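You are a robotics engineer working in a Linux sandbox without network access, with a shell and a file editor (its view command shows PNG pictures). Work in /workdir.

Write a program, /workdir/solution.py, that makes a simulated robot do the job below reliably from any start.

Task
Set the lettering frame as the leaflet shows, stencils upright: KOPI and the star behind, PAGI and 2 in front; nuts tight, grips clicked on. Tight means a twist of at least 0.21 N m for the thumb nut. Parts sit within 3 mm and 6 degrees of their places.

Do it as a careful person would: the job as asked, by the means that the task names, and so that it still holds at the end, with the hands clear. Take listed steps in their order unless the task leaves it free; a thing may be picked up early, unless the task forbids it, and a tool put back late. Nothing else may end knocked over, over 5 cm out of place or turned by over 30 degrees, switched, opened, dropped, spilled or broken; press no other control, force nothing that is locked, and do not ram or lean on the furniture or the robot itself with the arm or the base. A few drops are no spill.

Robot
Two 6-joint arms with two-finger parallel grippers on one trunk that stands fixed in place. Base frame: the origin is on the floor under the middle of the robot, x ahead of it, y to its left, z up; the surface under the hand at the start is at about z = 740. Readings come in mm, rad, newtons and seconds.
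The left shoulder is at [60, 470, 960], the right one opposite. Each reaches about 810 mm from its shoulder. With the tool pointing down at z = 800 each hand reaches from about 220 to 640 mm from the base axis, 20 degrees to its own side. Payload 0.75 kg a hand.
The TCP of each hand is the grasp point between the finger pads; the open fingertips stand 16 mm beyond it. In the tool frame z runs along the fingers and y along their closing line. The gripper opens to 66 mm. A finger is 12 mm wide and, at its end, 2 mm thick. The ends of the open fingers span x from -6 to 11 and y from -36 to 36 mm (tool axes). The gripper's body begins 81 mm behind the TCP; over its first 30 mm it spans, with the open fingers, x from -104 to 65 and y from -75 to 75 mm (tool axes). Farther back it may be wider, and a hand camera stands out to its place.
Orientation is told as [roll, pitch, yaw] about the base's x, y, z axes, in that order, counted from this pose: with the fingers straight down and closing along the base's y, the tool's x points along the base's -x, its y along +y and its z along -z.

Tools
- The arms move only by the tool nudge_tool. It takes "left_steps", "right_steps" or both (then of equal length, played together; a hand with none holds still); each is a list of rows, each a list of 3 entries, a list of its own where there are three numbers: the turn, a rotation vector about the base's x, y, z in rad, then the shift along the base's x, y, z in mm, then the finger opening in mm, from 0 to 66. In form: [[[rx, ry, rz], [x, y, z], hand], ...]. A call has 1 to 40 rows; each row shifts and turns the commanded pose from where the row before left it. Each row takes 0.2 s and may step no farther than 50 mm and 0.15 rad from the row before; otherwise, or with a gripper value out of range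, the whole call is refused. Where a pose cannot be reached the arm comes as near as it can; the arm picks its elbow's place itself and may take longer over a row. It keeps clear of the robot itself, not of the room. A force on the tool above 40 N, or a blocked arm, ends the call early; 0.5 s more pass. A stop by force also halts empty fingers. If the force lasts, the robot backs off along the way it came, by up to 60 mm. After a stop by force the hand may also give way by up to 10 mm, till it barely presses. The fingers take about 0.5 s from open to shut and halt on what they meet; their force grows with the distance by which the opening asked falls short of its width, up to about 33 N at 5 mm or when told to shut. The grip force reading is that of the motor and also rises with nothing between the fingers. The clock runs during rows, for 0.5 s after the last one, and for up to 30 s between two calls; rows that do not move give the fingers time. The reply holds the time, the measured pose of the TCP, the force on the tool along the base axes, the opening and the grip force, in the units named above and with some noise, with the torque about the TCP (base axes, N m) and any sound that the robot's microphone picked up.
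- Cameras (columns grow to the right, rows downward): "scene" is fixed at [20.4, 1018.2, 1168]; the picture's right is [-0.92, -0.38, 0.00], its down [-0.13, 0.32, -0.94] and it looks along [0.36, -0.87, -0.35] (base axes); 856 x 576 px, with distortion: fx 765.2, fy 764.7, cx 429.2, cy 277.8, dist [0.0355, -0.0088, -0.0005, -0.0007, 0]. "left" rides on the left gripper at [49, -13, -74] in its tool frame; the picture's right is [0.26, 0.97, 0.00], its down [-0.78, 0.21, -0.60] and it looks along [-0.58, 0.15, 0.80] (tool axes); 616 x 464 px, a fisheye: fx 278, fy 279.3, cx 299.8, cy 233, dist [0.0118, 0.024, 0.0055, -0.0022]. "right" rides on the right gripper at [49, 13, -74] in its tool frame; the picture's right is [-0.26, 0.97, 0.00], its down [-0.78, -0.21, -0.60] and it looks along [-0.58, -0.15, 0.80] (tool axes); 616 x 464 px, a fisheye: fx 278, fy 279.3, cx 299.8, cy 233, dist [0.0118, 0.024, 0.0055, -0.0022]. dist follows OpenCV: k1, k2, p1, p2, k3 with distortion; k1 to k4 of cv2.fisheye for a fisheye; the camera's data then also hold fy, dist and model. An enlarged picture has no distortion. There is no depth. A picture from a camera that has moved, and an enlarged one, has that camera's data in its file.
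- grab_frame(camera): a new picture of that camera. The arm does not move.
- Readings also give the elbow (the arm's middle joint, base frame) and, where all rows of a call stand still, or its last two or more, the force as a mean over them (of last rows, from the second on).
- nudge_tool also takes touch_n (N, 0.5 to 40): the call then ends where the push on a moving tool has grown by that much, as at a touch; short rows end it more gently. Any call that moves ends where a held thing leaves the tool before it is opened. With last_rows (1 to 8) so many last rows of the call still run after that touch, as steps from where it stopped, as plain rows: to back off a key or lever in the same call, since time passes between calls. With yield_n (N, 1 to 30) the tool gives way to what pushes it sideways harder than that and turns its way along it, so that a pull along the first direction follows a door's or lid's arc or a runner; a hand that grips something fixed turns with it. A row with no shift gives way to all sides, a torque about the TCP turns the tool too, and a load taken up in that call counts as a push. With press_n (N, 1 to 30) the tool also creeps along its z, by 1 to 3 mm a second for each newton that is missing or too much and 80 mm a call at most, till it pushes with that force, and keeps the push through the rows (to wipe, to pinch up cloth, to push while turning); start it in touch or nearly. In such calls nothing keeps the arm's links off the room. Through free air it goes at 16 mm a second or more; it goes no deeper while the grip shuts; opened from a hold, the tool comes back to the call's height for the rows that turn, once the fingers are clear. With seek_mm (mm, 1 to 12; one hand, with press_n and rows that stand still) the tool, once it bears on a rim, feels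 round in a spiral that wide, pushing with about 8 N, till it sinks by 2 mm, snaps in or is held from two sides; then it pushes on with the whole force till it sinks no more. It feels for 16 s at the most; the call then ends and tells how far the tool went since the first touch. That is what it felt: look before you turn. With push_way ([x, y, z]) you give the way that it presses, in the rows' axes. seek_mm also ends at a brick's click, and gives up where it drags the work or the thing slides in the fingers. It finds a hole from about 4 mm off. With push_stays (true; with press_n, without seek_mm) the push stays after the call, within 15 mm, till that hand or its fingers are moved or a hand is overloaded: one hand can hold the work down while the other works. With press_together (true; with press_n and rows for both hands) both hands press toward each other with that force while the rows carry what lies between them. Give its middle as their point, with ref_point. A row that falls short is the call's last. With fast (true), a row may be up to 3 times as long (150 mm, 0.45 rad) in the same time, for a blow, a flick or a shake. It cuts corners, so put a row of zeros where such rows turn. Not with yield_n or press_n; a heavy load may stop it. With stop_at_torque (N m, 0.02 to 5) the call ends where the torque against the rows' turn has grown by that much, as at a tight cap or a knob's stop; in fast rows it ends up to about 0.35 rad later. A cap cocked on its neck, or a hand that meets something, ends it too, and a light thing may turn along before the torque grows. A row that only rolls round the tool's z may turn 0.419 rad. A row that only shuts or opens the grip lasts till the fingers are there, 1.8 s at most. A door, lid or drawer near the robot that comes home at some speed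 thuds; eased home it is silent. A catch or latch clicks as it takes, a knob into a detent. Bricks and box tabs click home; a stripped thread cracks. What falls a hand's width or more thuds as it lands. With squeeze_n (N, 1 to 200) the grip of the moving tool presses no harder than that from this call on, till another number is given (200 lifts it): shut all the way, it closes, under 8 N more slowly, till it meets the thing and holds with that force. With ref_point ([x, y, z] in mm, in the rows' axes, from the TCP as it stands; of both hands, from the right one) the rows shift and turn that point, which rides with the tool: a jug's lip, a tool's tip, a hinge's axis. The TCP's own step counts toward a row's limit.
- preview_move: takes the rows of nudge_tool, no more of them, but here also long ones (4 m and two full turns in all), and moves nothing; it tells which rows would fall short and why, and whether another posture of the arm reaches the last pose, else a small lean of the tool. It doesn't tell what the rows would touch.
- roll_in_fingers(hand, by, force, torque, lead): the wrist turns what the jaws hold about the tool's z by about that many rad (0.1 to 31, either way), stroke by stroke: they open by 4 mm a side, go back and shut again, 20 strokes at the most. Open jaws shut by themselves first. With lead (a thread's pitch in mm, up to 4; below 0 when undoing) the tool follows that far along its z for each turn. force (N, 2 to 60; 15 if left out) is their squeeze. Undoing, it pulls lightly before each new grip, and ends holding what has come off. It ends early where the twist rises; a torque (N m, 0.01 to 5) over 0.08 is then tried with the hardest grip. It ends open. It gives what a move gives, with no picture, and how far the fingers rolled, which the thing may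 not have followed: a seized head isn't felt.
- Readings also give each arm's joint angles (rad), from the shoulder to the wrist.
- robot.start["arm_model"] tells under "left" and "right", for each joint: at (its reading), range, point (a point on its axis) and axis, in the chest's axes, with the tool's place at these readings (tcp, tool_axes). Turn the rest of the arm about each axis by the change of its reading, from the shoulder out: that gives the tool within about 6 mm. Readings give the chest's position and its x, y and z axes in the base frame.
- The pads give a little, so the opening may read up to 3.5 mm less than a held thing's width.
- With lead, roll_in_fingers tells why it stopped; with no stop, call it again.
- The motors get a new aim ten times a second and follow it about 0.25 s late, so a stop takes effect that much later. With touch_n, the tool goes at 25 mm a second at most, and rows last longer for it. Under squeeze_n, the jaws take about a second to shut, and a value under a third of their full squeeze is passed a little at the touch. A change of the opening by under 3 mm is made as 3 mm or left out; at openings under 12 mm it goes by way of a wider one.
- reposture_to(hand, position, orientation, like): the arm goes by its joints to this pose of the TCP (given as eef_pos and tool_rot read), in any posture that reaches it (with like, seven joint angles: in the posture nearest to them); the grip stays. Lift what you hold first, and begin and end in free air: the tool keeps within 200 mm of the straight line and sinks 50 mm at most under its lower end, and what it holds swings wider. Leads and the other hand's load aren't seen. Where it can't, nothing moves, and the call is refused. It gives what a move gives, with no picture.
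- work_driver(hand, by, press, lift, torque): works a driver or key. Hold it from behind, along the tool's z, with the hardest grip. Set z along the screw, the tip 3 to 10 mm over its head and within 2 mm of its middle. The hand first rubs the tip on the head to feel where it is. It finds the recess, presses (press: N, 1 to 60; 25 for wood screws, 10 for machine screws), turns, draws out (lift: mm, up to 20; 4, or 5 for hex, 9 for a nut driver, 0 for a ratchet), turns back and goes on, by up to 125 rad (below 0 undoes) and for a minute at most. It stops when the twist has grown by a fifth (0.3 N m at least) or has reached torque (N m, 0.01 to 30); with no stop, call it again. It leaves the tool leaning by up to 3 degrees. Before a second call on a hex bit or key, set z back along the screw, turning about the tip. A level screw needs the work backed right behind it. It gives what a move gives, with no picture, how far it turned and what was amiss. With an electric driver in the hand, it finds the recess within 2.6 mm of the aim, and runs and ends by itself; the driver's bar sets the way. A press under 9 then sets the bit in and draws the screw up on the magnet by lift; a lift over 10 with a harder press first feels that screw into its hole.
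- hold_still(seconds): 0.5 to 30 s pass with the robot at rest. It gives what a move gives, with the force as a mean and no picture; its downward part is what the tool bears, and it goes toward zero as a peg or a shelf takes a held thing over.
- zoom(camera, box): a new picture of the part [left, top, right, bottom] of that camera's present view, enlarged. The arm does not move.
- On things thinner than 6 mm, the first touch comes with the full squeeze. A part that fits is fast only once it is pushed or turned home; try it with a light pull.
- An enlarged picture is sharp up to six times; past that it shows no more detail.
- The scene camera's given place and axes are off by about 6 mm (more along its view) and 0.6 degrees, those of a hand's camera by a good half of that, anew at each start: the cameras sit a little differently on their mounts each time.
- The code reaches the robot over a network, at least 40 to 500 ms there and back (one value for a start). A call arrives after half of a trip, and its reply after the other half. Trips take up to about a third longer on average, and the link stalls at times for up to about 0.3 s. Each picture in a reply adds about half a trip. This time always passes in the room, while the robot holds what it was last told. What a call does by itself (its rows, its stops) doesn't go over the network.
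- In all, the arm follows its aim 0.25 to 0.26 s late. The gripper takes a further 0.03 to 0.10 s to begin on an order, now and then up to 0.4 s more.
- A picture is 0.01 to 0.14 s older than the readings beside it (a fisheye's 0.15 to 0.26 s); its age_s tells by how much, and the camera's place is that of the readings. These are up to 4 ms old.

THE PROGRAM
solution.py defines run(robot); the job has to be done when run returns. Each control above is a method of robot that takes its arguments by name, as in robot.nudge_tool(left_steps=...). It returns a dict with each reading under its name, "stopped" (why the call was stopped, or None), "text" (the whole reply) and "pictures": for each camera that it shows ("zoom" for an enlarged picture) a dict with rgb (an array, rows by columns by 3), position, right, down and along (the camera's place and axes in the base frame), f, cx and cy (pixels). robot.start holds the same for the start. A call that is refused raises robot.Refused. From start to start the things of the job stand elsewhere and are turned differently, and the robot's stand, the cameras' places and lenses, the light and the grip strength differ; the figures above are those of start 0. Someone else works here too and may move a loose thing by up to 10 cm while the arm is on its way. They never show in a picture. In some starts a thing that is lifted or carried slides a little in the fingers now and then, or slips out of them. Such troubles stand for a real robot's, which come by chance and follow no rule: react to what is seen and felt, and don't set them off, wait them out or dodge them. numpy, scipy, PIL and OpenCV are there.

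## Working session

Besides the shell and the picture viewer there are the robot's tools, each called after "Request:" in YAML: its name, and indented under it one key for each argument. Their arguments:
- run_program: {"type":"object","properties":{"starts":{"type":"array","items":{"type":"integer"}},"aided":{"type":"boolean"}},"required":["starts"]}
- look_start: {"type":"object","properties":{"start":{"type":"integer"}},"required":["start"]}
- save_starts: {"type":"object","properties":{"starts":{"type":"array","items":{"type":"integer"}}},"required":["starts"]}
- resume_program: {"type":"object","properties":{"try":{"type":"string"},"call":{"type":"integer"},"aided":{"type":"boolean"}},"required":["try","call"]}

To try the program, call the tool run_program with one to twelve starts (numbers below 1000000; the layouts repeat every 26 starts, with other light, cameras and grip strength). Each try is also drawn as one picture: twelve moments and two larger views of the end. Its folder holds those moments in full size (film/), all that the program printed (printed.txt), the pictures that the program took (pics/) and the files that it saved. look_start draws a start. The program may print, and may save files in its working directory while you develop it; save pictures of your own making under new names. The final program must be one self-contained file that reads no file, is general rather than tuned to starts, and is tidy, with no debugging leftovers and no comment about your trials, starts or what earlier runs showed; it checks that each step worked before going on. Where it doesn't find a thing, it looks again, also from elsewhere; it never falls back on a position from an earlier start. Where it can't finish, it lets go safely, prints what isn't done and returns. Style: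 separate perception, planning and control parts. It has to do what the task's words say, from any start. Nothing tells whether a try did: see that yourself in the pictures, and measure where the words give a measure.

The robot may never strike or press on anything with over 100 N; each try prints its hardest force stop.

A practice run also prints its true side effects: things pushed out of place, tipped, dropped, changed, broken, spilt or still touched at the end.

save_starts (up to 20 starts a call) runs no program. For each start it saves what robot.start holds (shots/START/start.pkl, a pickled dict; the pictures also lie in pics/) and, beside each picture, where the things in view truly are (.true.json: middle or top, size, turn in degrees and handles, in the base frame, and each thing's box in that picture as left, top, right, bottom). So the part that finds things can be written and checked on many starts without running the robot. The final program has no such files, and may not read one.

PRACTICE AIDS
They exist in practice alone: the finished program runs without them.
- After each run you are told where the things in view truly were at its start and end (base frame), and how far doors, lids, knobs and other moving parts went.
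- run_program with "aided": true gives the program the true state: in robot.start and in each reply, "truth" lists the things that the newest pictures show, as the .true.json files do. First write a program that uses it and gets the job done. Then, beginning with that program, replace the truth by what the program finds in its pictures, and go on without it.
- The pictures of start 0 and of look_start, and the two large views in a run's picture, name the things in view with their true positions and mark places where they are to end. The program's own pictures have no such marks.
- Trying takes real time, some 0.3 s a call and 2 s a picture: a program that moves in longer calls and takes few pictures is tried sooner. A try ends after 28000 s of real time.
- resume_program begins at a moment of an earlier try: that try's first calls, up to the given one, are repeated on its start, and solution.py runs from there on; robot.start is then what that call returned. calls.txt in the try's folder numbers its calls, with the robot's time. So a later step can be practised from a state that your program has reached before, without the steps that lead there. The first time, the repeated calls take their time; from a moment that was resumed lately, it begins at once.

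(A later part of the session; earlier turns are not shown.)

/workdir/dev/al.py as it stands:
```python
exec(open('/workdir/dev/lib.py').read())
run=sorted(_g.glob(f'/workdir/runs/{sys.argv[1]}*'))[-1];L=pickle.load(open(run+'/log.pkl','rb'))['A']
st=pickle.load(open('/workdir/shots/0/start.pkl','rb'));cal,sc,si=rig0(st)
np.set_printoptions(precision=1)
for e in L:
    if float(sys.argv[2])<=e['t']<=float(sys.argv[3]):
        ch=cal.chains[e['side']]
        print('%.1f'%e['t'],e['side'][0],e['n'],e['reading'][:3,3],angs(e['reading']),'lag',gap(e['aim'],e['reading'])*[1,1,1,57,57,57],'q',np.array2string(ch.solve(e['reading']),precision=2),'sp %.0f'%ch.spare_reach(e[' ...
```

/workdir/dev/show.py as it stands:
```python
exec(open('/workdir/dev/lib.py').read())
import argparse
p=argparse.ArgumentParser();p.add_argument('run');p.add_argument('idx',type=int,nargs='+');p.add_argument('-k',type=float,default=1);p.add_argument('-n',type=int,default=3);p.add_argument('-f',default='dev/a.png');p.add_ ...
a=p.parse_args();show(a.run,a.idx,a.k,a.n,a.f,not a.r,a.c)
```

```bash
cd /workdir && python3 dev/al.py 038_start8 2184 2266 | cut -c1-230; python3 dev/show.py 038_start17 25 87 115 -1 -k 1.5 -n 2
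```

```text
2185.7 r 16 [557.7 -25.8 828.1] [45 33  4] lag [ 1.7  3.  18.3  0.9 -2.  -0.5] q [ 0.7   0.93  0.97  0.18  0.68 -0.18] sp 43 F [ 3.7  2.5 -3.3] 38.9 [-0.  -0.5  0.5] 
2186.9 r 2 [556.9 -25.7 811.9] [44 33  4] lag [-0.5  0.1 -4.7 -0.4 -0.3  0. ] q [ 0.7   0.95  0.99  0.17  0.64 -0.16] sp 43 F [-0.1  0.1  2.7] 38.9 [-1.  -0.1  0.3] 
2188.1 r 1 [558.2 -28.1 809.2] [44 33  4] lag [-1.8  2.5 -2.  -0.1 -0.2  0.2] q [ 0.7   0.95  0.99  0.16  0.63 -0.16] sp 43 F [-0.1 -1.6  2.3] 26.8 [0. 0. 0.] 
2189.3 r 2 [557.7 -27.6 808.7] [42 33  3] lag [-1.7  2.3 -1.1  0.5  0.3 -1.6] q [ 0.71  0.95  0.99  0.11  0.64 -0.08] sp 42 F [5.  3.2 3.4] 26.9 [0. 0. 0.] 
2194.0 r 6 [555.1 -26.5 807.5] [29 31  4] lag [-1.6  2.4 -5.   0.7  0.5 -2.1] q [ 0.75  0.96  0.97 -0.11  0.66  0.32] sp 41 F [-6.3 -7.2  2.8] 27.0 [0. 0. 0.] 
2198.6 r 6 [553.7 -24.9 805.4] [15 31  4] lag [-1.8  2.3 -4.5  0.9  0.5 -1.5] q [ 0.79  1.    0.89 -0.29  0.77  0.71] sp 32 F [ -8.8 -10.7   3.8] 27.0 [0. 0. 0.] 
2202.3 r 2 [553.4 -24.5 804.9] [12 30  5] lag [-1.8  2.3 -4.5  0.9  0.3 -2. ] q [ 0.8   1.02  0.86 -0.32  0.81  0.79] sp 28 F [-5.3 -8.2  3.7] 27.0 [0. 0. 0.] 
2206.2 r 2 [553.  -24.1 804.5] [ 8 30  4] lag [-1.7  2.3 -4.5  1.   0.6 -2.3] q [ 0.81  1.03  0.83 -0.35  0.85  0.87] sp 25 F [-6.9 -9.6  4.1] 27.0 [0. 0. 0.] 
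2210.0 r 2 [552.8 -23.8 803.6] [ 4 30  4] lag [-1.6  2.4 -4.   1.1  0.4 -1.9] q [ 0.82  1.06  0.77 -0.38  0.91  0.95] sp 20 F [-7.1 -9.6  4.4] 27.0 [0. 0. 0.] 
2215.0 r 6 [549.8 -20.6 816.9] [-8 28  4] lag [  1.4   0.6 -18.3   1.5  -0.1  -3.5] q [ 0.85  1.18  0.49 -0.41  1.17  1.11] sp 3 F [-2.3 -4.  -4.6] 27.3 [0. 0. 0.] stopped in row 6 (right hand): the force on the tool passed its li
2216.2 r 1 [550.1 -19.6 818.5] [-8 29  4] lag [-0.2 -0.3 -0.8  0.4  0.1 -0.2] q [ 0.85  1.17  0.49 -0.41  1.17  1.12] sp 4 F [-5.4 -6.3  0.7] 39.1 [0. 0. 0.] 
2217.4 r 2 [551.5 -13.8 854.6] [-8 30  5] lag [ 0.5 -1.8 12.8  1.2 -0.4 -0.3] q [ 0.86  1.17  0.39 -0.4   1.24  1.08] sp 2 F [ 0.7 -0.2 -2.8] 39.1 [ 1.7  5.5 10.8] 
2220.1 r 8 [564.1 -29.3 840.9] [42 33  4] lag [ 0.6 -0.9 13.   0.1 -1.6 -0.1] q [ 0.7   0.92  0.95  0.12  0.71 -0.08] sp 41 F [11.3  8.9 -2.6] 66.0 [ 1.5 -2.7 -3.5] 
2223.0 r 6 [554.7 -24.6 833.7] [78 34  2] lag [ 0.9 -3.  -7.  -0.6 -1.6 -0.5] q [ 0.61  1.05  0.71  0.5   1.01 -0.93] sp 18 F [-4.3 -2.2  1.2] 39.0 [-0.8  0.4  1.2] 
2224.8 r 2 [556.5 -30.3 829.3] [82 33  2] lag [-0.5 -2.6 -7.4 -0.3 -2.  -0.2] q [ 0.6   1.08  0.66  0.51  1.07 -0.99] sp 13 F [-5.1 -3.6  1.6] 39.0 [ 0.6 -0.4  0.9] 
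2226.1 r 2 [556.5 -31.2 809.5] [82 33  2] lag [-1.5 -3.1 -8.7 -0.6 -1.6 -0.7] q [ 0.6   1.1   0.68  0.52  1.02 -1.03] sp 13 F [7.3 4.  5.6] 38.7 [ 0.1 -1.  -2.8] 
2227.1 r 1 [556.3 -31.2 809.8] [82 33  2] lag [ 1.8 -0.3 10.8  0.2 -3.  -0.4] q [ 0.6   1.1   0.7   0.53  1.02 -1.03] sp 14 F [ 6.1  3.6 -2.8] 39.0 [-0.1 -0.9 -2.5] 
2228.3 r 1 [558.  -29.6 817.6] [82 34  2] lag [ 1.6 -0.2 10.3  0.2 -3.2 -0.3] q [ 0.6   1.1   0.68  0.52  1.03 -1.02] sp 13 F [ 0.2  0.4 -2.6] 39.0 [1.9 0.5 5.2] 
2229.3 r 1 [557.3 -30.  813.5] [82 34  2] lag [-0.  -1.2  5.5 -0.  -2.7 -0.4] q [ 0.6   1.1   0.68  0.52  1.02 -1.02] sp 13 F [ 9.6  5.5 -1.6] 39.0 [1.1 0.2 1.1] 
2230.5 r 1 [556.8 -30.5 812.7] [82 34  2] lag [ 0.5 -0.7  6.3 -0.  -2.8 -0.4] q [ 0.6   1.1   0.69  0.52  1.02 -1.03] sp 14 F [-2.6 -1.1 -0.5] 26.9 [0. 0. 0.] 
2232.7 r 4 [562.6 -19.2 830.7] [84 34  0] lag [  6.4  -7.  -24.   -0.3  -0.4  -2.3] q [ 0.61  1.18  0.47  0.49  1.14 -0.99] sp 3 F [-1.9 -0.8 -4.8] 27.0 [0. 0. 0.] stopped in row 4 (right hand): the force on the tool passed its li
2233.7 r 1 [560.8 -26.1 813. ] [84 33  2] lag [ 0.8  3.3 11.   0.1 -3.1  0.2] q [ 0.6   1.17  0.53  0.49  1.11 -1.  ] sp 4 F [ 8.5  4.4 -4.9] 26.9 [0. 0. 0.] 
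2234.7 r 1 [559.  -21.  819.1] [85 34  1] lag [ 2.6 -1.8  4.9 -0.7 -2.2 -0.7] q [ 0.6   1.16  0.54  0.5   1.1  -1.02] sp 5 F [11.9  7.3 -3.3] 38.9 [0. 0. 0.] 
2235.7 r 1 [555.7 -24.1 809.8] [83 35  2] lag [ 3.1 -6.  -8.3 -1.7 -1.2 -0.4] q [ 0.6   1.12  0.65  0.54  1.03 -1.05] sp 11 F [12.2  8.5  2.2] 38.7 [-5.1  3.  -2.7] 
2237.4 r 1 [561.3 -28.2 821.6] [85 34  1] lag [  3.6  -4.6 -13.4  -1.6  -0.8  -0.6] q [ 0.59  1.15  0.55  0.51  1.11 -1.05] sp 6 F [-11.   -7.    0.3] 38.9 [ 0.7 -0.9  9. ] 
2238.6 r 1 [562.  -25.  821.3] [85 34  1] lag [  3.   -6.5 -15.7  -1.5  -0.7  -0.9] q [ 0.59  1.18  0.5   0.51  1.13 -1.04] sp 4 F [-13.3  -8.2   2. ] 38.9 [1.7 2.1 8.6] 
2239.6 r 1 [562.9 -25.6 822.3] [85 34  1] lag [  2.6  -6.3 -12.8  -1.4  -1.   -0.9] q [ 0.59  1.17  0.51  0.52  1.13 -1.03] sp 4 F [-9.7 -7.2  0.6] 38.9 [2.6 1.5 9.6] 
2240.8 r 1 [562.4 -28.8 810.9] [85 34  2] lag [ 2.2 -4.  -6.7 -1.1 -1.3 -0.7] q [ 0.59  1.18  0.54  0.52  1.11 -1.04] sp 4 F [ 7.2  5.1 -0.6] 38.9 [ 1.5 -1.5 -1.7] 
2241.9 r 1 [560.3 -26.6 815.7] [85 34  2] lag [ 3.1 -3.4 -1.4 -0.8 -2.  -0.5] q [ 0.59  1.17  0.53  0.52  1.12 -1.03] sp 4 F [-2.9 -3.2 -2.4] 38.9 [-0.3  0.7  3.1] 
2242.9 r 1 [562.7 -23.9 822.7] [85 34  1] lag [  1.1  -6.8 -13.   -1.4  -1.2  -0.6] q [ 0.59  1.17  0.51  0.52  1.13 -1.03] sp 4 F [-10.7  -7.8   0.6] 38.9 [ 2.5  3.2 10. ] 
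2244.5 r 4 [561.5 -24.5 837.6] [85 34  2] lag [ 3.6 -3.9  6.4 -0.7 -2.5 -0.6] q [ 0.59  1.16  0.49  0.51  1.16 -1.01] sp 4 F [ 9.   6.1 -3.2] 38.9 [-0.9 -0.7 -5.2] 
2248.4 r 14 [ 304.  -414.1  955.7] [-5  2  4] lag [ -2.5  -6.9 -23.5  -0.1   1.7  -0.5] q [ 0.18 -0.32  2.26  0.06  1.16  0.25] sp 331 F [4.8 0.5 0.5] 65.9 [-1.6 -1.3 -3.1] 
2251.4 l 10 [403.9 140.2 875.1] [-41  21   4] lag [ 1.  -5.8 -5.   0.2 -0.7  0.4] q [ 0.8   0.33  1.82 -0.16  0.64  0.18] sp 192 F [-3.4  3.7  0.7] 65.9 [-0.9  2.2 -5. ] 
2255.3 l 10 [299.1 429.9 957.1] [-3  0  3] lag [-7.5  4.5 -8.3  0.7  0.6  0.5] q [ 0.21 -0.31  2.25 -0.06  1.22  0.18] sp 326 F [ 4.4 -0.7  0.6] 65.9 [ 3.2 -3.5 -1.3] 
2259.1 r 14 [558.1 -30.5 831.2] [85 33  2] lag [  1.    1.2 -13.4  -1.2  -1.3  -0.1] q [ 0.59  1.12  0.59  0.52  1.12 -1.03] sp 9 F [-10.4  -7.5   0.2] 38.7 [-2.2 -4.3 -1.4] 
2260.8 r 1 [559.  -24.4 829.1] [85 34  2] lag [  1.7  -1.2 -14.9  -1.7  -1.1  -0.5] q [ 0.59  1.15  0.52  0.52  1.14 -1.02] sp 5 F [-10.5  -6.6   0.4] 38.9 [-0.7  1.6  0.4] 
2262.1 r 2 [560.9 -23.  821.1] [85 34  1] lag [  0.2  -4.5 -27.4  -2.1  -0.5  -0.7] q [ 0.6   1.18  0.51  0.52  1.13 -1.03] sp 4 F [-17.2 -11.1   3.7] 38.9 [1.2 2.9 8.4] 
2263.1 r 1 [562.5 -23.  821.5] [85 34  1] lag [  0.2  -4.9 -22.7  -1.9  -0.6  -0.7] q [ 0.6   1.18  0.5   0.51  1.12 -1.03] sp 4 F [-0.5 -0.9  2.6] 38.9 [2.8 2.9 8.8] 
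2264.1 r 1 [563.4 -22.7 822.8] [85 34  1] lag [  0.6  -5.3 -17.9  -1.6  -0.9  -0.7] q [ 0.59  1.18  0.5   0.51  1.13 -1.03] sp 3 F [2.2 1.3 1.8] 38.9 [ 3.7  3.1 10. ] 
2265.1 r 1 [562.4 -23.7 819.4] [85 34  1] lag [  1.1  -6.4 -15.2  -1.6  -1.   -0.6] q [ 0.59  1.17  0.52  0.52  1.11 -1.03] sp 4 F [2.3 1.7 1.1] 38.9 [2.5 2.2 6.7] 
```

View /workdir/dev/a.png

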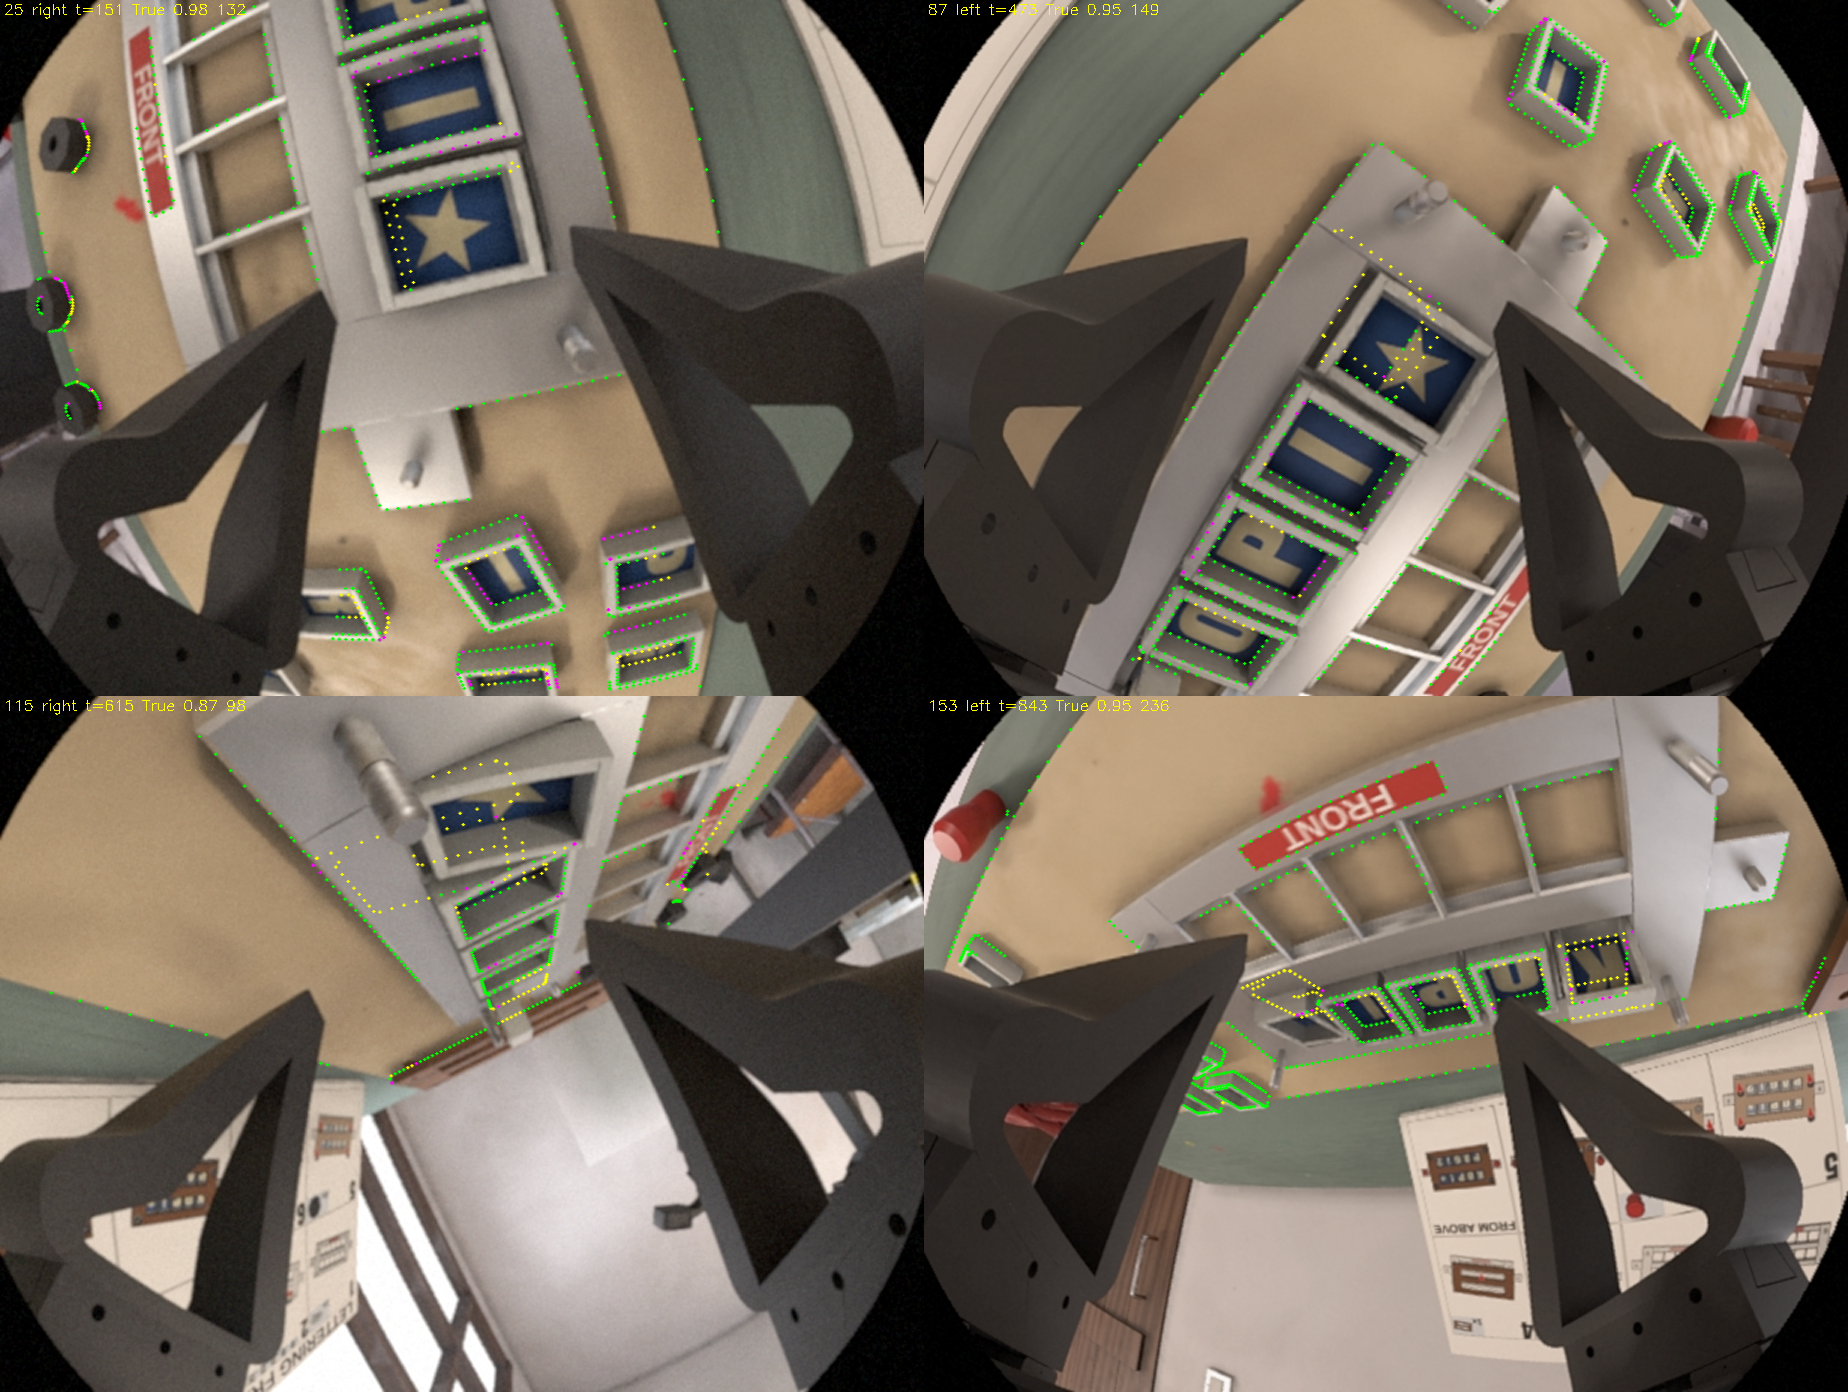

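```bash
cd /workdir; wc -l src/*.py; cat dev/mk.sh; cat src/a_geometry.py src/b_models.py
```

```text
   204 src/a_geometry.py
   180 src/b_models.py
   267 src/c_track.py
   128 src/d_calibration.py
   347 src/d_find.py
   186 src/d_sight.py
    96 src/e_kinematics.py
   154 src/f_room.py
   312 src/g_plan.py
   240 src/h_arm.py
   227 src/i_work.py
   179 src/i_work2.py
   299 src/i_work3.py
   297 src/j_job.py
     7 src/z_dev.py
  3123 total
cd /workdir; cat src/*.py dev/tail.py $1 > solution.py; python3 -c "exec(open(\"solution.py\").read())"
"""Sets the lettering frame: ten stencils, the clamp plate, four thumb nuts, two lifting grips.

The file has five parts: geometry, part models, perception, planning, control and, last, the job.
Lengths are in mm, angles in rad; poses are 4 x 4 matrices in the robot's base frame.
"""
import contextlib
import copy
import functools
import itertools

import cv2
import numpy as np
from scipy import ndimage
from scipy.linalg import block_diag
from scipy.optimize import linear_sum_assignment
from scipy.spatial import ConvexHull
from scipy.spatial.transform import Rotation

# =====================================================================================
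# Geometry
# =====================================================================================

X, Y, Z = np.eye(3)
DEG = np.pi / 180


def unit(v):
    v = np.asarray(v, float)
    return v / (np.linalg.norm(v, axis=-1, keepdims=True) + 1e-12)


def norm(v):
    return float(np.linalg.norm(v))


def wrap(angle, period=2 * np.pi):
    return (angle + period / 2) % period - period / 2


def turn(vector):
    """Rotation matrix of a rotation vector."""
    return cv2.Rodrigues(np.asarray(vector, float).copy())[0]


def turn_vector(matrix):
    return Rotation.from_matrix(matrix).as_rotvec()


def pose(position=(0, 0, 0), rotation=None):
    T = np.eye(4)
    T[:3, 3] = position
    if rotation is not None:
        T[:3, :3] = rotation
    return T


def flat_pose(x, y, z, yaw=0.0):
    return pose((x, y, z), turn(Z * yaw))


def inverse(T):
    return pose(-T[:3, :3].T @ T[:3, 3], T[:3, :3].T)


def apply(T, points):
    return np.asarray(points, float) @ T[:3, :3].T + T[:3, 3]


def moved(T, step):
    """T shifted by step[:3] and turned about its own origin by step[3:], both along base axes."""
    step = np.asarray(step, float)
    return pose(T[:3, 3] + step[:3], turn(step[3:]) @ T[:3, :3] if len(step) > 3 else T[:3, :3])


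def gap(A, B):
    """The step that takes pose B to pose A."""
    return np.r_[A[:3, 3] - B[:3, 3], turn_vector(A[:3, :3] @ B[:3, :3].T)]


def swung(T, centre, vector):
    """T turned about a point."""
    R = turn(vector)
    return pose(centre + R @ (T[:3, 3] - centre), R @ T[:3, :3])


def yaw_of(T):
    return float(np.arctan2(T[1, 0] - T[0, 1], T[0, 0] + T[1, 1]))


def tilt_of(T):
    return float(np.arccos(np.clip(T[2, 2], -1, 1)))


def heading(angle):
    return np.array([np.cos(angle), np.sin(angle), 0.0])


def spread(shift, angle):
    """Information matrix of a pose whose shift and turn have these standard deviations."""
    return np.diag(1 / np.r_[np.ones(3) * shift, np.ones(3) * angle] ** 2)


class Solid:
    """A convex polyhedron with one paint on top and another on its steep faces."""

    def __init__(self, points, paint, side=None):
        hull = ConvexHull(np.asarray(points, float))
        _, first, face_of = np.unique(np.round(hull.equations, 4) + 0.0, axis=0,
                                      return_index=True, return_inverse=True)
        face_of = face_of.ravel()
        self.planes = hull.equations[first]
        self.corners = hull.points[hull.vertices]
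        self.paints = np.where(self.planes[:, 2] > 0.5, paint, paint if side is None else side)
        self.edges = []
        for i, (triangle, neighbours) in enumerate(zip(hull.simplices, hull.neighbors)):
            for k, j in enumerate(neighbours):
                if i < j and face_of[i] != face_of[j]:
                    a, b = hull.points[np.delete(triangle, k)]
                    self.edges.append((a, b, face_of[i], face_of[j]))


class Shape:
    """Convex solids in one frame, with points strewn along their edges, at most so many on each."""

    def __init__(self, solids, spacing=3.0, most=200):
        self.solids = solids
        self.corners = np.vstack([s.corners for s in solids])
        self.middle = (self.corners.min(0) + self.corners.max(0)) / 2
        self.radius = np.linalg.norm(self.corners - self.middle, axis=1).max()
        rows = []
        for s in solids:
            for a, b, f, g in s.edges:
                length = norm(b - a)
                if length < 1.9:
                    continue
                count = int(np.clip(round(length / (spacing if length < 320 else 3 * spacing)), 1, most))
                for t in (np.arange(count) + 0.5) / count:
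                    rows.append(np.r_[a + t * (b - a), (b - a) / length, s.planes[f, :3],
                                      s.planes[g, :3], s.paints[f], s.paints[g]])
        rows = np.array(rows)
        self.points, self.tangents = rows[:, 0:3], rows[:, 3:6]
        self.normals = rows[:, 6:12].reshape(-1, 2, 3)
        self.paints = rows[:, 12:].astype(int)

    def cast(self, origin, rays):
        """Distance and paint of the first face that each ray meets (shape axes)."""
        depth, paint = np.full(len(rays), np.inf), np.zeros(len(rays), int)
        for s in self.solids:
            middle = (s.corners.min(0) + s.corners.max(0)) / 2 - origin
            radius2 = ((s.corners - origin - middle) ** 2).sum(1).max()
            near = np.flatnonzero(middle @ middle - np.maximum(rays @ middle, 0) ** 2 <= radius2)
            if not len(near):
                continue
            slope = rays[near] @ s.planes[:, :3].T
            slope[slope == 0] = 1e-9
            t = -(s.planes[:, :3] @ origin + s.planes[:, 3]) / slope
            entry = np.where(slope < 0, t, -np.inf)
            face = entry.argmax(1)
            first = entry[np.arange(len(near)), face]
            hit = (first < np.where(slope > 0, t, np.inf).min(1)) & (first > 0) & (first < depth[near])
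            depth[near[hit]], paint[near[hit]] = first[hit], s.paints[face[hit]]
        return depth, paint


def box(xs, ys, zs, paint, side=None, bevel=0.0):
    """A cuboid; the bevel takes off its upper edges."""
    (x0, x1), (y0, y1), (z0, z1) = sorted(xs), sorted(ys), sorted(zs)
    bx, by = np.ones(2) * bevel
    points = list(itertools.product((x0, x1), (y0, y1), (z0, z1 - max(bx, by))))
    points += list(itertools.product((x0 + bx, x1 - bx), (y0 + by, y1 - by), (z1,)))
    return Solid(np.unique(points, axis=0), paint, side)


def lathe(profile, paint, side=None, centre=(0, 0), facets=16):
    """A faceted solid of revolution about z; the profile lists (radius to the corners, height)."""
    angles = (np.arange(facets) + 0.5) * 2 * np.pi / facets
    return Solid([(centre[0] + r * np.cos(a), centre[1] + r * np.sin(a), z)
                  for r, z in profile for a in angles], paint, side)


class Body:
    """A shape at a pose."""

    def __init__(self, shape, T, name=""):
        self.shape, self.T, self.name = shape, T, name

    @property
    def at(self):
        return self.T[:3, 3]


def cast(bodies, origin, rays):
    """Distance, paint and body index of what each ray meets first."""
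    depth = np.full(len(rays), np.inf)
    paint, owner = np.zeros(len(rays), int), np.full(len(rays), -1)
    for index, body in enumerate(bodies):
        middle = apply(body.T, body.shape.middle) - origin
        near = np.flatnonzero(middle @ middle - np.maximum(rays @ middle, 0) ** 2 <= body.shape.radius ** 2)
        if len(near):
            d, p = body.shape.cast(apply(inverse(body.T), origin), rays[near] @ body.T[:3, :3])
            closer = d < depth[near]
            chosen = near[closer]
            depth[chosen], paint[chosen], owner[chosen] = d[closer], p[closer], index
    return depth, paint, owner


# =====================================================================================
# Part models
# =====================================================================================

UNKNOWN, BOARD, TABLE, METAL, GREY, GREY_SIDE, BLUE, WOOD, RED, BLACK, FINGER, BORE = range(12)
# How each paint looks under white light: log brightness, log red / blue, log red / green.
LOOKS = np.array([[np.nan] * 3, [4.75, 0.34, 0.12], [4.45, -0.05, -0.12], [4.95, 0, 0], [5.2, 0.05, 0.01],
                  [4.75, 0.05, 0.01], [3.75, -0.88, -0.42], [4.55, 0.55, 0.3], [4.3, 1.15, 1.05],
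                  [3.85, -0.02, -0.01], [3.65, 0, 0], [3.1, -0.02, -0.01]])

TABLE_Z, BOARD_Z = 740.0, 752.0
FRAME_TOP, LEDGE, EAR_TOP = 13.0, 6.0, 10.5           # above the board
STUD_X, STUD_Y, STUD_TOP = 66.0, 132.0, 44.5
PIN_Y, PIN_TOP = 172.0, 22.5
ROW_X, PITCH = 39.0, 44.45
PLATE_Z = 27.0                                        # the plate's middle when it lies on the stencils
NUT_START, NUT_Z = 47.3, 40.0                         # a nut's middle at the thread's start, and on the plate
LEAD, FLAT = 1.25, np.pi / 4                          # the thread's pitch; the turn from one flat of a nut to the next
KNOB_Z = EAR_TOP + 20
BOARD_X, BOARD_Y = (-195.0, 135.0), (-450.0, 450.0)   # in the frame's axes
TABLE_EDGE = -235.0


def frame_shape():
    """Origin under the frame's middle; x points from the FRONT label to the back row."""
    solids = []
    for s in (1, -1):
        solids += [box((-90, 90), (s * 109.5, s * 150), (0, FRAME_TOP), METAL, UNKNOWN, 2),
                   box((s * 65.5, s * 90), (-113, 113), (0, FRAME_TOP), METAL, UNKNOWN, 2),
                   box((-20, 20), (s * 149, s * 190), (0, EAR_TOP), METAL, UNKNOWN, 0.6),
                   box((s * 60, s * 66), (-110, 110), (0, LEDGE), METAL, UNKNOWN),
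                   lathe([(4, EAR_TOP), (4, PIN_TOP - 3), (2, PIN_TOP)], UNKNOWN, centre=(0, s * PIN_Y), facets=8)]
        solids += [lathe([(4.2, FRAME_TOP), (4.2, STUD_TOP)], UNKNOWN, centre=(t * STUD_X, s * STUD_Y), facets=8)
                   for t in (1, -1)]
        solids += [box((-66, 66), (s * y - 1.5, s * y + 1.5), (0, FRAME_TOP), METAL, UNKNOWN, (0, 1.4))
                   for y in (PITCH / 2, PITCH * 1.5)]
    solids += [box((-12.5, 12.5), (-113, 113), (0, FRAME_TOP), METAL, UNKNOWN, 2),
               box((-18, 18), (-110, 110), (0, LEDGE), METAL, UNKNOWN),
               box((-85, -71), (-45, 45), (FRAME_TOP, FRAME_TOP + 0.2), RED)]
    return Shape(solids, 5.0)


def bench_shape():
    """The board and the table under it, in the frame's axes."""
    return Shape([box(BOARD_X, BOARD_Y, (TABLE_Z - BOARD_Z, 0), BOARD),
                  box((TABLE_EDGE, 330), (-800, 700), (-40, TABLE_Z - BOARD_Z), TABLE, UNKNOWN)], 4.0)


def stencil_shape():
    """Origin at the middle; x points to the top of the letter."""
    solids = [box((-21.6, 21.6), (-15.6, 15.6), (-8, -4.7), BLUE)]
    for s in (1, -1):
        solids += [box((s * 21.5, s * 26), (-20, 20), (-6, 8), GREY, GREY_SIDE),
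                   box((-26, 26), (s * 15.5, s * 20), (-6, 8), GREY, GREY_SIDE)]
    return Shape(solids, 4.0)


def plate_shape():
    """Origin at the middle; the axes are the frame's when the plate is on."""
    solids = [box((-16.5, 16.5), (-107, 107), (-4.3, 5), WOOD)]
    for s in (1, -1):
        solids += [box((-90, 90), (s * 106, s * 150), (-4.3, 5), WOOD),
                   box((s * 61.5, s * 90), (-107, 107), (-4.3, 5), WOOD)]
        solids += [lathe([(5.7, 4), (5.7, 5.1)], BORE, centre=(t * STUD_X, s * STUD_Y), facets=8) for t in (1, -1)]
    return Shape(solids, 5.0)


def nut_shape():
    """Origin at the middle, hub down; flats face x and y."""
    return Shape([lathe([(14.85, -2.6), (14.85, 8)], BLACK, facets=8), lathe([(9, -8), (9, -2)], BLACK),
                  lathe([(4.7, -8.1), (4.7, 8.1)], BORE, facets=12)], 2.0)


def knob_shape():
    """A lifting grip: origin at the middle, socket down."""
    return Shape([lathe([(11, -20), (11, -7.5)], RED, facets=24),
                  lathe([(11, -8), (14, 4), (14, 15), (10, 20)], RED, facets=24)], 2.2)


SIGNS, SYMMETRIC = "KOPI*AG2R7", "OI"
# The stencils' floors from above, in cells of 1.5 mm, in the order of SIGNS.
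SIGN_PICTURES = """
................... ................... ................... ................... ...................
..+++++....+++++... ................... ..+++++++++++...... ........+++........ ...................
.######+..######+.. ....+++++++++++.... .+############+.... .......+###+....... ...................
.######+..######... ...#############... .###############+.. .......+###+....... ...................
.######+.+######... ..###############.. .################.. .......#####....... .........+.........
.######+.######+... .+#######+#######+. .+######++#######+. .......#####....... ........+#+........
.######+.######.... .+######...######+. .#######...######+. .......#####....... ........+#+........
.######++#####+.... .+######...######+. .#######...#######. .......#####....... ........###........
.######+######+.... .+######...######+. .#######...#######. .......#####....... .......+###+.......
.#############..... .+######...######+. .#######...######+. .......#####....... .......#####.......
.############+..... .#######...#######. .#######+++######+. .......#####....... ++###############++
.############+..... .#######...#######. .################+. .......#####....... .+###############+.
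.#############..... .#######...#######. .###############+.. .......#####....... ...+###########+...
.#############..... .#######...#######. .##############+... .......#####....... ....+#########+....
.#############+.... .#######...#######. .########+++++..... .......#####....... .....+#######+.....
.######++######.... .+######...######+. .#######........... .......#####....... .....+#######+.....
.######+.######.... .+######...######+. .#######........... .......#####....... .....#########.....
.######+.######+... .+######...######+. .#######........... .......#####....... ....+####+####+....
.######+.+######... .+######...######+. .+######........... .......#####....... ....+##+...+##+....
.######+..######... .+#######+#######+. .+######........... .......#####....... ....++.......++....
.+#####+..+#####+.. ..###############.. .+######........... .......#####....... ....+.........+....
.++++++...+#####+.. ...#############... .+++++++........... .......+###+....... ...................
.+++++++...#####+.. ....+++++++++++.... ..++++++........... .......+###+....... ...................
................... ................... ................... ........+++........ ...................
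................... ................... ................... ................... ...................

................... ................... ................... ................... ...................
.....+++++++++..... ......+++++........ .......++++........ ..+++++++++++...... ..+++++++++++++++..
....###########.... ...++#########+.... ....+#########+.... .+#############+... ..###############+.
....###########.... ..+#############... ...#############... .###############+.. ..###############+.
....###########.... ..##############+.. ..+##############.. .################+. ..###############+.
....###########.... .+######+++######.. ..#######+#######+. .#######+++######+. ..++++++++#######+.
...+#####+#####+... .#######...######+. .+######...######+. .#######...######+. ..........#######..
...+#####+#####+... .#######...######+. .+######...######+. .#######...######+. .........#######+..
...+#####.#####+... .#######...+#####+. .+######...######+. .#######...######+. ........+#######...
...######.######... .#######........... .+######...######+. .#######+++######+. ........#######+...
...######.######... .#######..+++++++.. .....++...+######.. .###############+.. .......+######+....
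...######.######... .#######.########+. .........+######+.. .##############+... .......#######.....
...#####+.+#####... .#######.########+. .........#######... .##############+... ......#######+.....
..+#####+.+#####+.. .#######.+#######+. ........#######.... .#######++#######.. ......#######......
..+#####+.+#####+.. .#######..+######+. ......+#######..... .#######..+######+. .....#######+......
..+#####...#####+.. .#######...######+. .....+#######...... .#######..+######+. .....#######.......
..+######+######+.. .#######...######+. ....+######+....... .#######..+######+. ....+######+.......
..###############.. .#######...######+. ...+######+........ .+######..+######+. ....#######........
..###############.. .+######...######+. ..+######+......... .+######..+######+. ...+#######........
..###############.. .+######++#######+. ..#######++++###+.. .+######..+######+. ...+######+........
..#####+...+#####.. ..++++++++#######+. ..###############+. .+######..+#####++. ...+++###+.........
..+++++.....+++++.. ...+++++++##+++#++. ..+++++++++######+. ..++++++..+####+++. ....++++++.........
..+++++.....+++++.. ....+++####+...#++. ..+++++++++++###+.. ..++++++..+####++.. ...+++++++.........
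................... ................... ................... ................... ...................
................... ................... ................... ................... ..#................
"""
GLYPHS = dict(zip(SIGNS, (np.array([[".+#".index(mark) / 2 for mark in line.split()[k]] for line in block.splitlines()])
                          for block in SIGN_PICTURES.strip().split("\n\n") for k in range(5))))

PAD = np.array([3.4, 0, 11.0])       # the point of the pads that a grip is centred on, in the tool's axes
# Cross-sections of a finger: z, then its corners in x and y. The pad lies in the plane y = 0.
FINGER_LAYERS = [(16, [(-1.6, 0.1), (8.4, 0.1), (8.1, 2), (-1.6, 2)]),
                 (-20, [(-14.4, 3.5), (13, 2), (15.5, 17.5), (-19, 17)]),
                 (-40, [(-30, 2), (25, 2), (25, 25), (-30, 25)]),
                 (-78, [(-28, 3), (20, 3), (20, 27), (-28, 27)])]


def finger_shape(s, layers):
    """The finger on the tool's side s of y."""
    rings = [[(x, s * y, z) for x, y in corners] for z, corners in layers]
    return Shape([Solid(a + b, FINGER) for a, b in zip(rings, rings[1:])], 0.6, 17)


FRAME, BENCH, STENCIL, PLATE, NUT, KNOB = (frame_shape(), bench_shape(), stencil_shape(), plate_shape(),
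                                           nut_shape(), knob_shape())
STUD_RIMS = [(3.0, STUD_TOP), (3.8, STUD_TOP - 1.4)]      # radius and height of the edges round a post's tip
PIN_RIMS = [(1.8, PIN_TOP), (4.2, PIN_TOP - 3.7)]
STENCIL_WALLS = Shape(STENCIL.solids[1:])
FINGERTIPS = {s: finger_shape(s, FINGER_LAYERS[:2]) for s in (1, -1)}
FINGER_ROOTS = {s: finger_shape(s, FINGER_LAYERS[1:]) for s in (1, -1)}
PALM = Shape([box((-45, 30), (-80, 80), (-110, -72), FINGER)], 20.0)


def hand_bodies(tool, opening):
    """What a hand's camera sees of the hand; the two fingertips come first."""
    return [Body(shapes[s], tool @ pose((0, s * opening / 2, 0)))
            for shapes in (FINGERTIPS, FINGER_ROOTS) for s in (1, -1)] + [Body(PALM, tool)]


# The rest of the hand, in the tool's axes: rail and motor, camera, and the bracket opposite it.
HAND_BLOCKS = [box((-30, 30), (-75, 75), (-115, -78), FINGER), box((-36, 36), (-45, 45), (-230, -110), FINGER),
               box((25, 65), (-36, 36), (-125, -81), FINGER), box((-104, -25), (-30, 30), (-140, -90), FINGER)]
# The slats that the plate lies on at first, in its axes.
SLATS = Shape([box((-90, 90), (s * 105, s * 150), (-13, -4), UNKNOWN) for s in (1, -1)], 200)
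# The end of the board where the stencils lie at first, in the frame's axes.
STENCILS_PLACE = Shape([box(BOARD_X, (BOARD_Y[0], -235), (0, 5), UNKNOWN)], 200)
# Room that is kept free: the robot's stand, and in the frame's axes the leaflet and the table's right end.
STAND = Shape([box((0, 182), (-620, 620), (770, 836), UNKNOWN)], 200)
SURROUNDS = Shape([Solid([(x, y, z) for y in (-350, 350) for x, z in ((148, -12), (300, 250), (450, 250), (450, -12))],
                         UNKNOWN), box((-150, 200), (-800, -480), (-12, 60), UNKNOWN)], 200)
```

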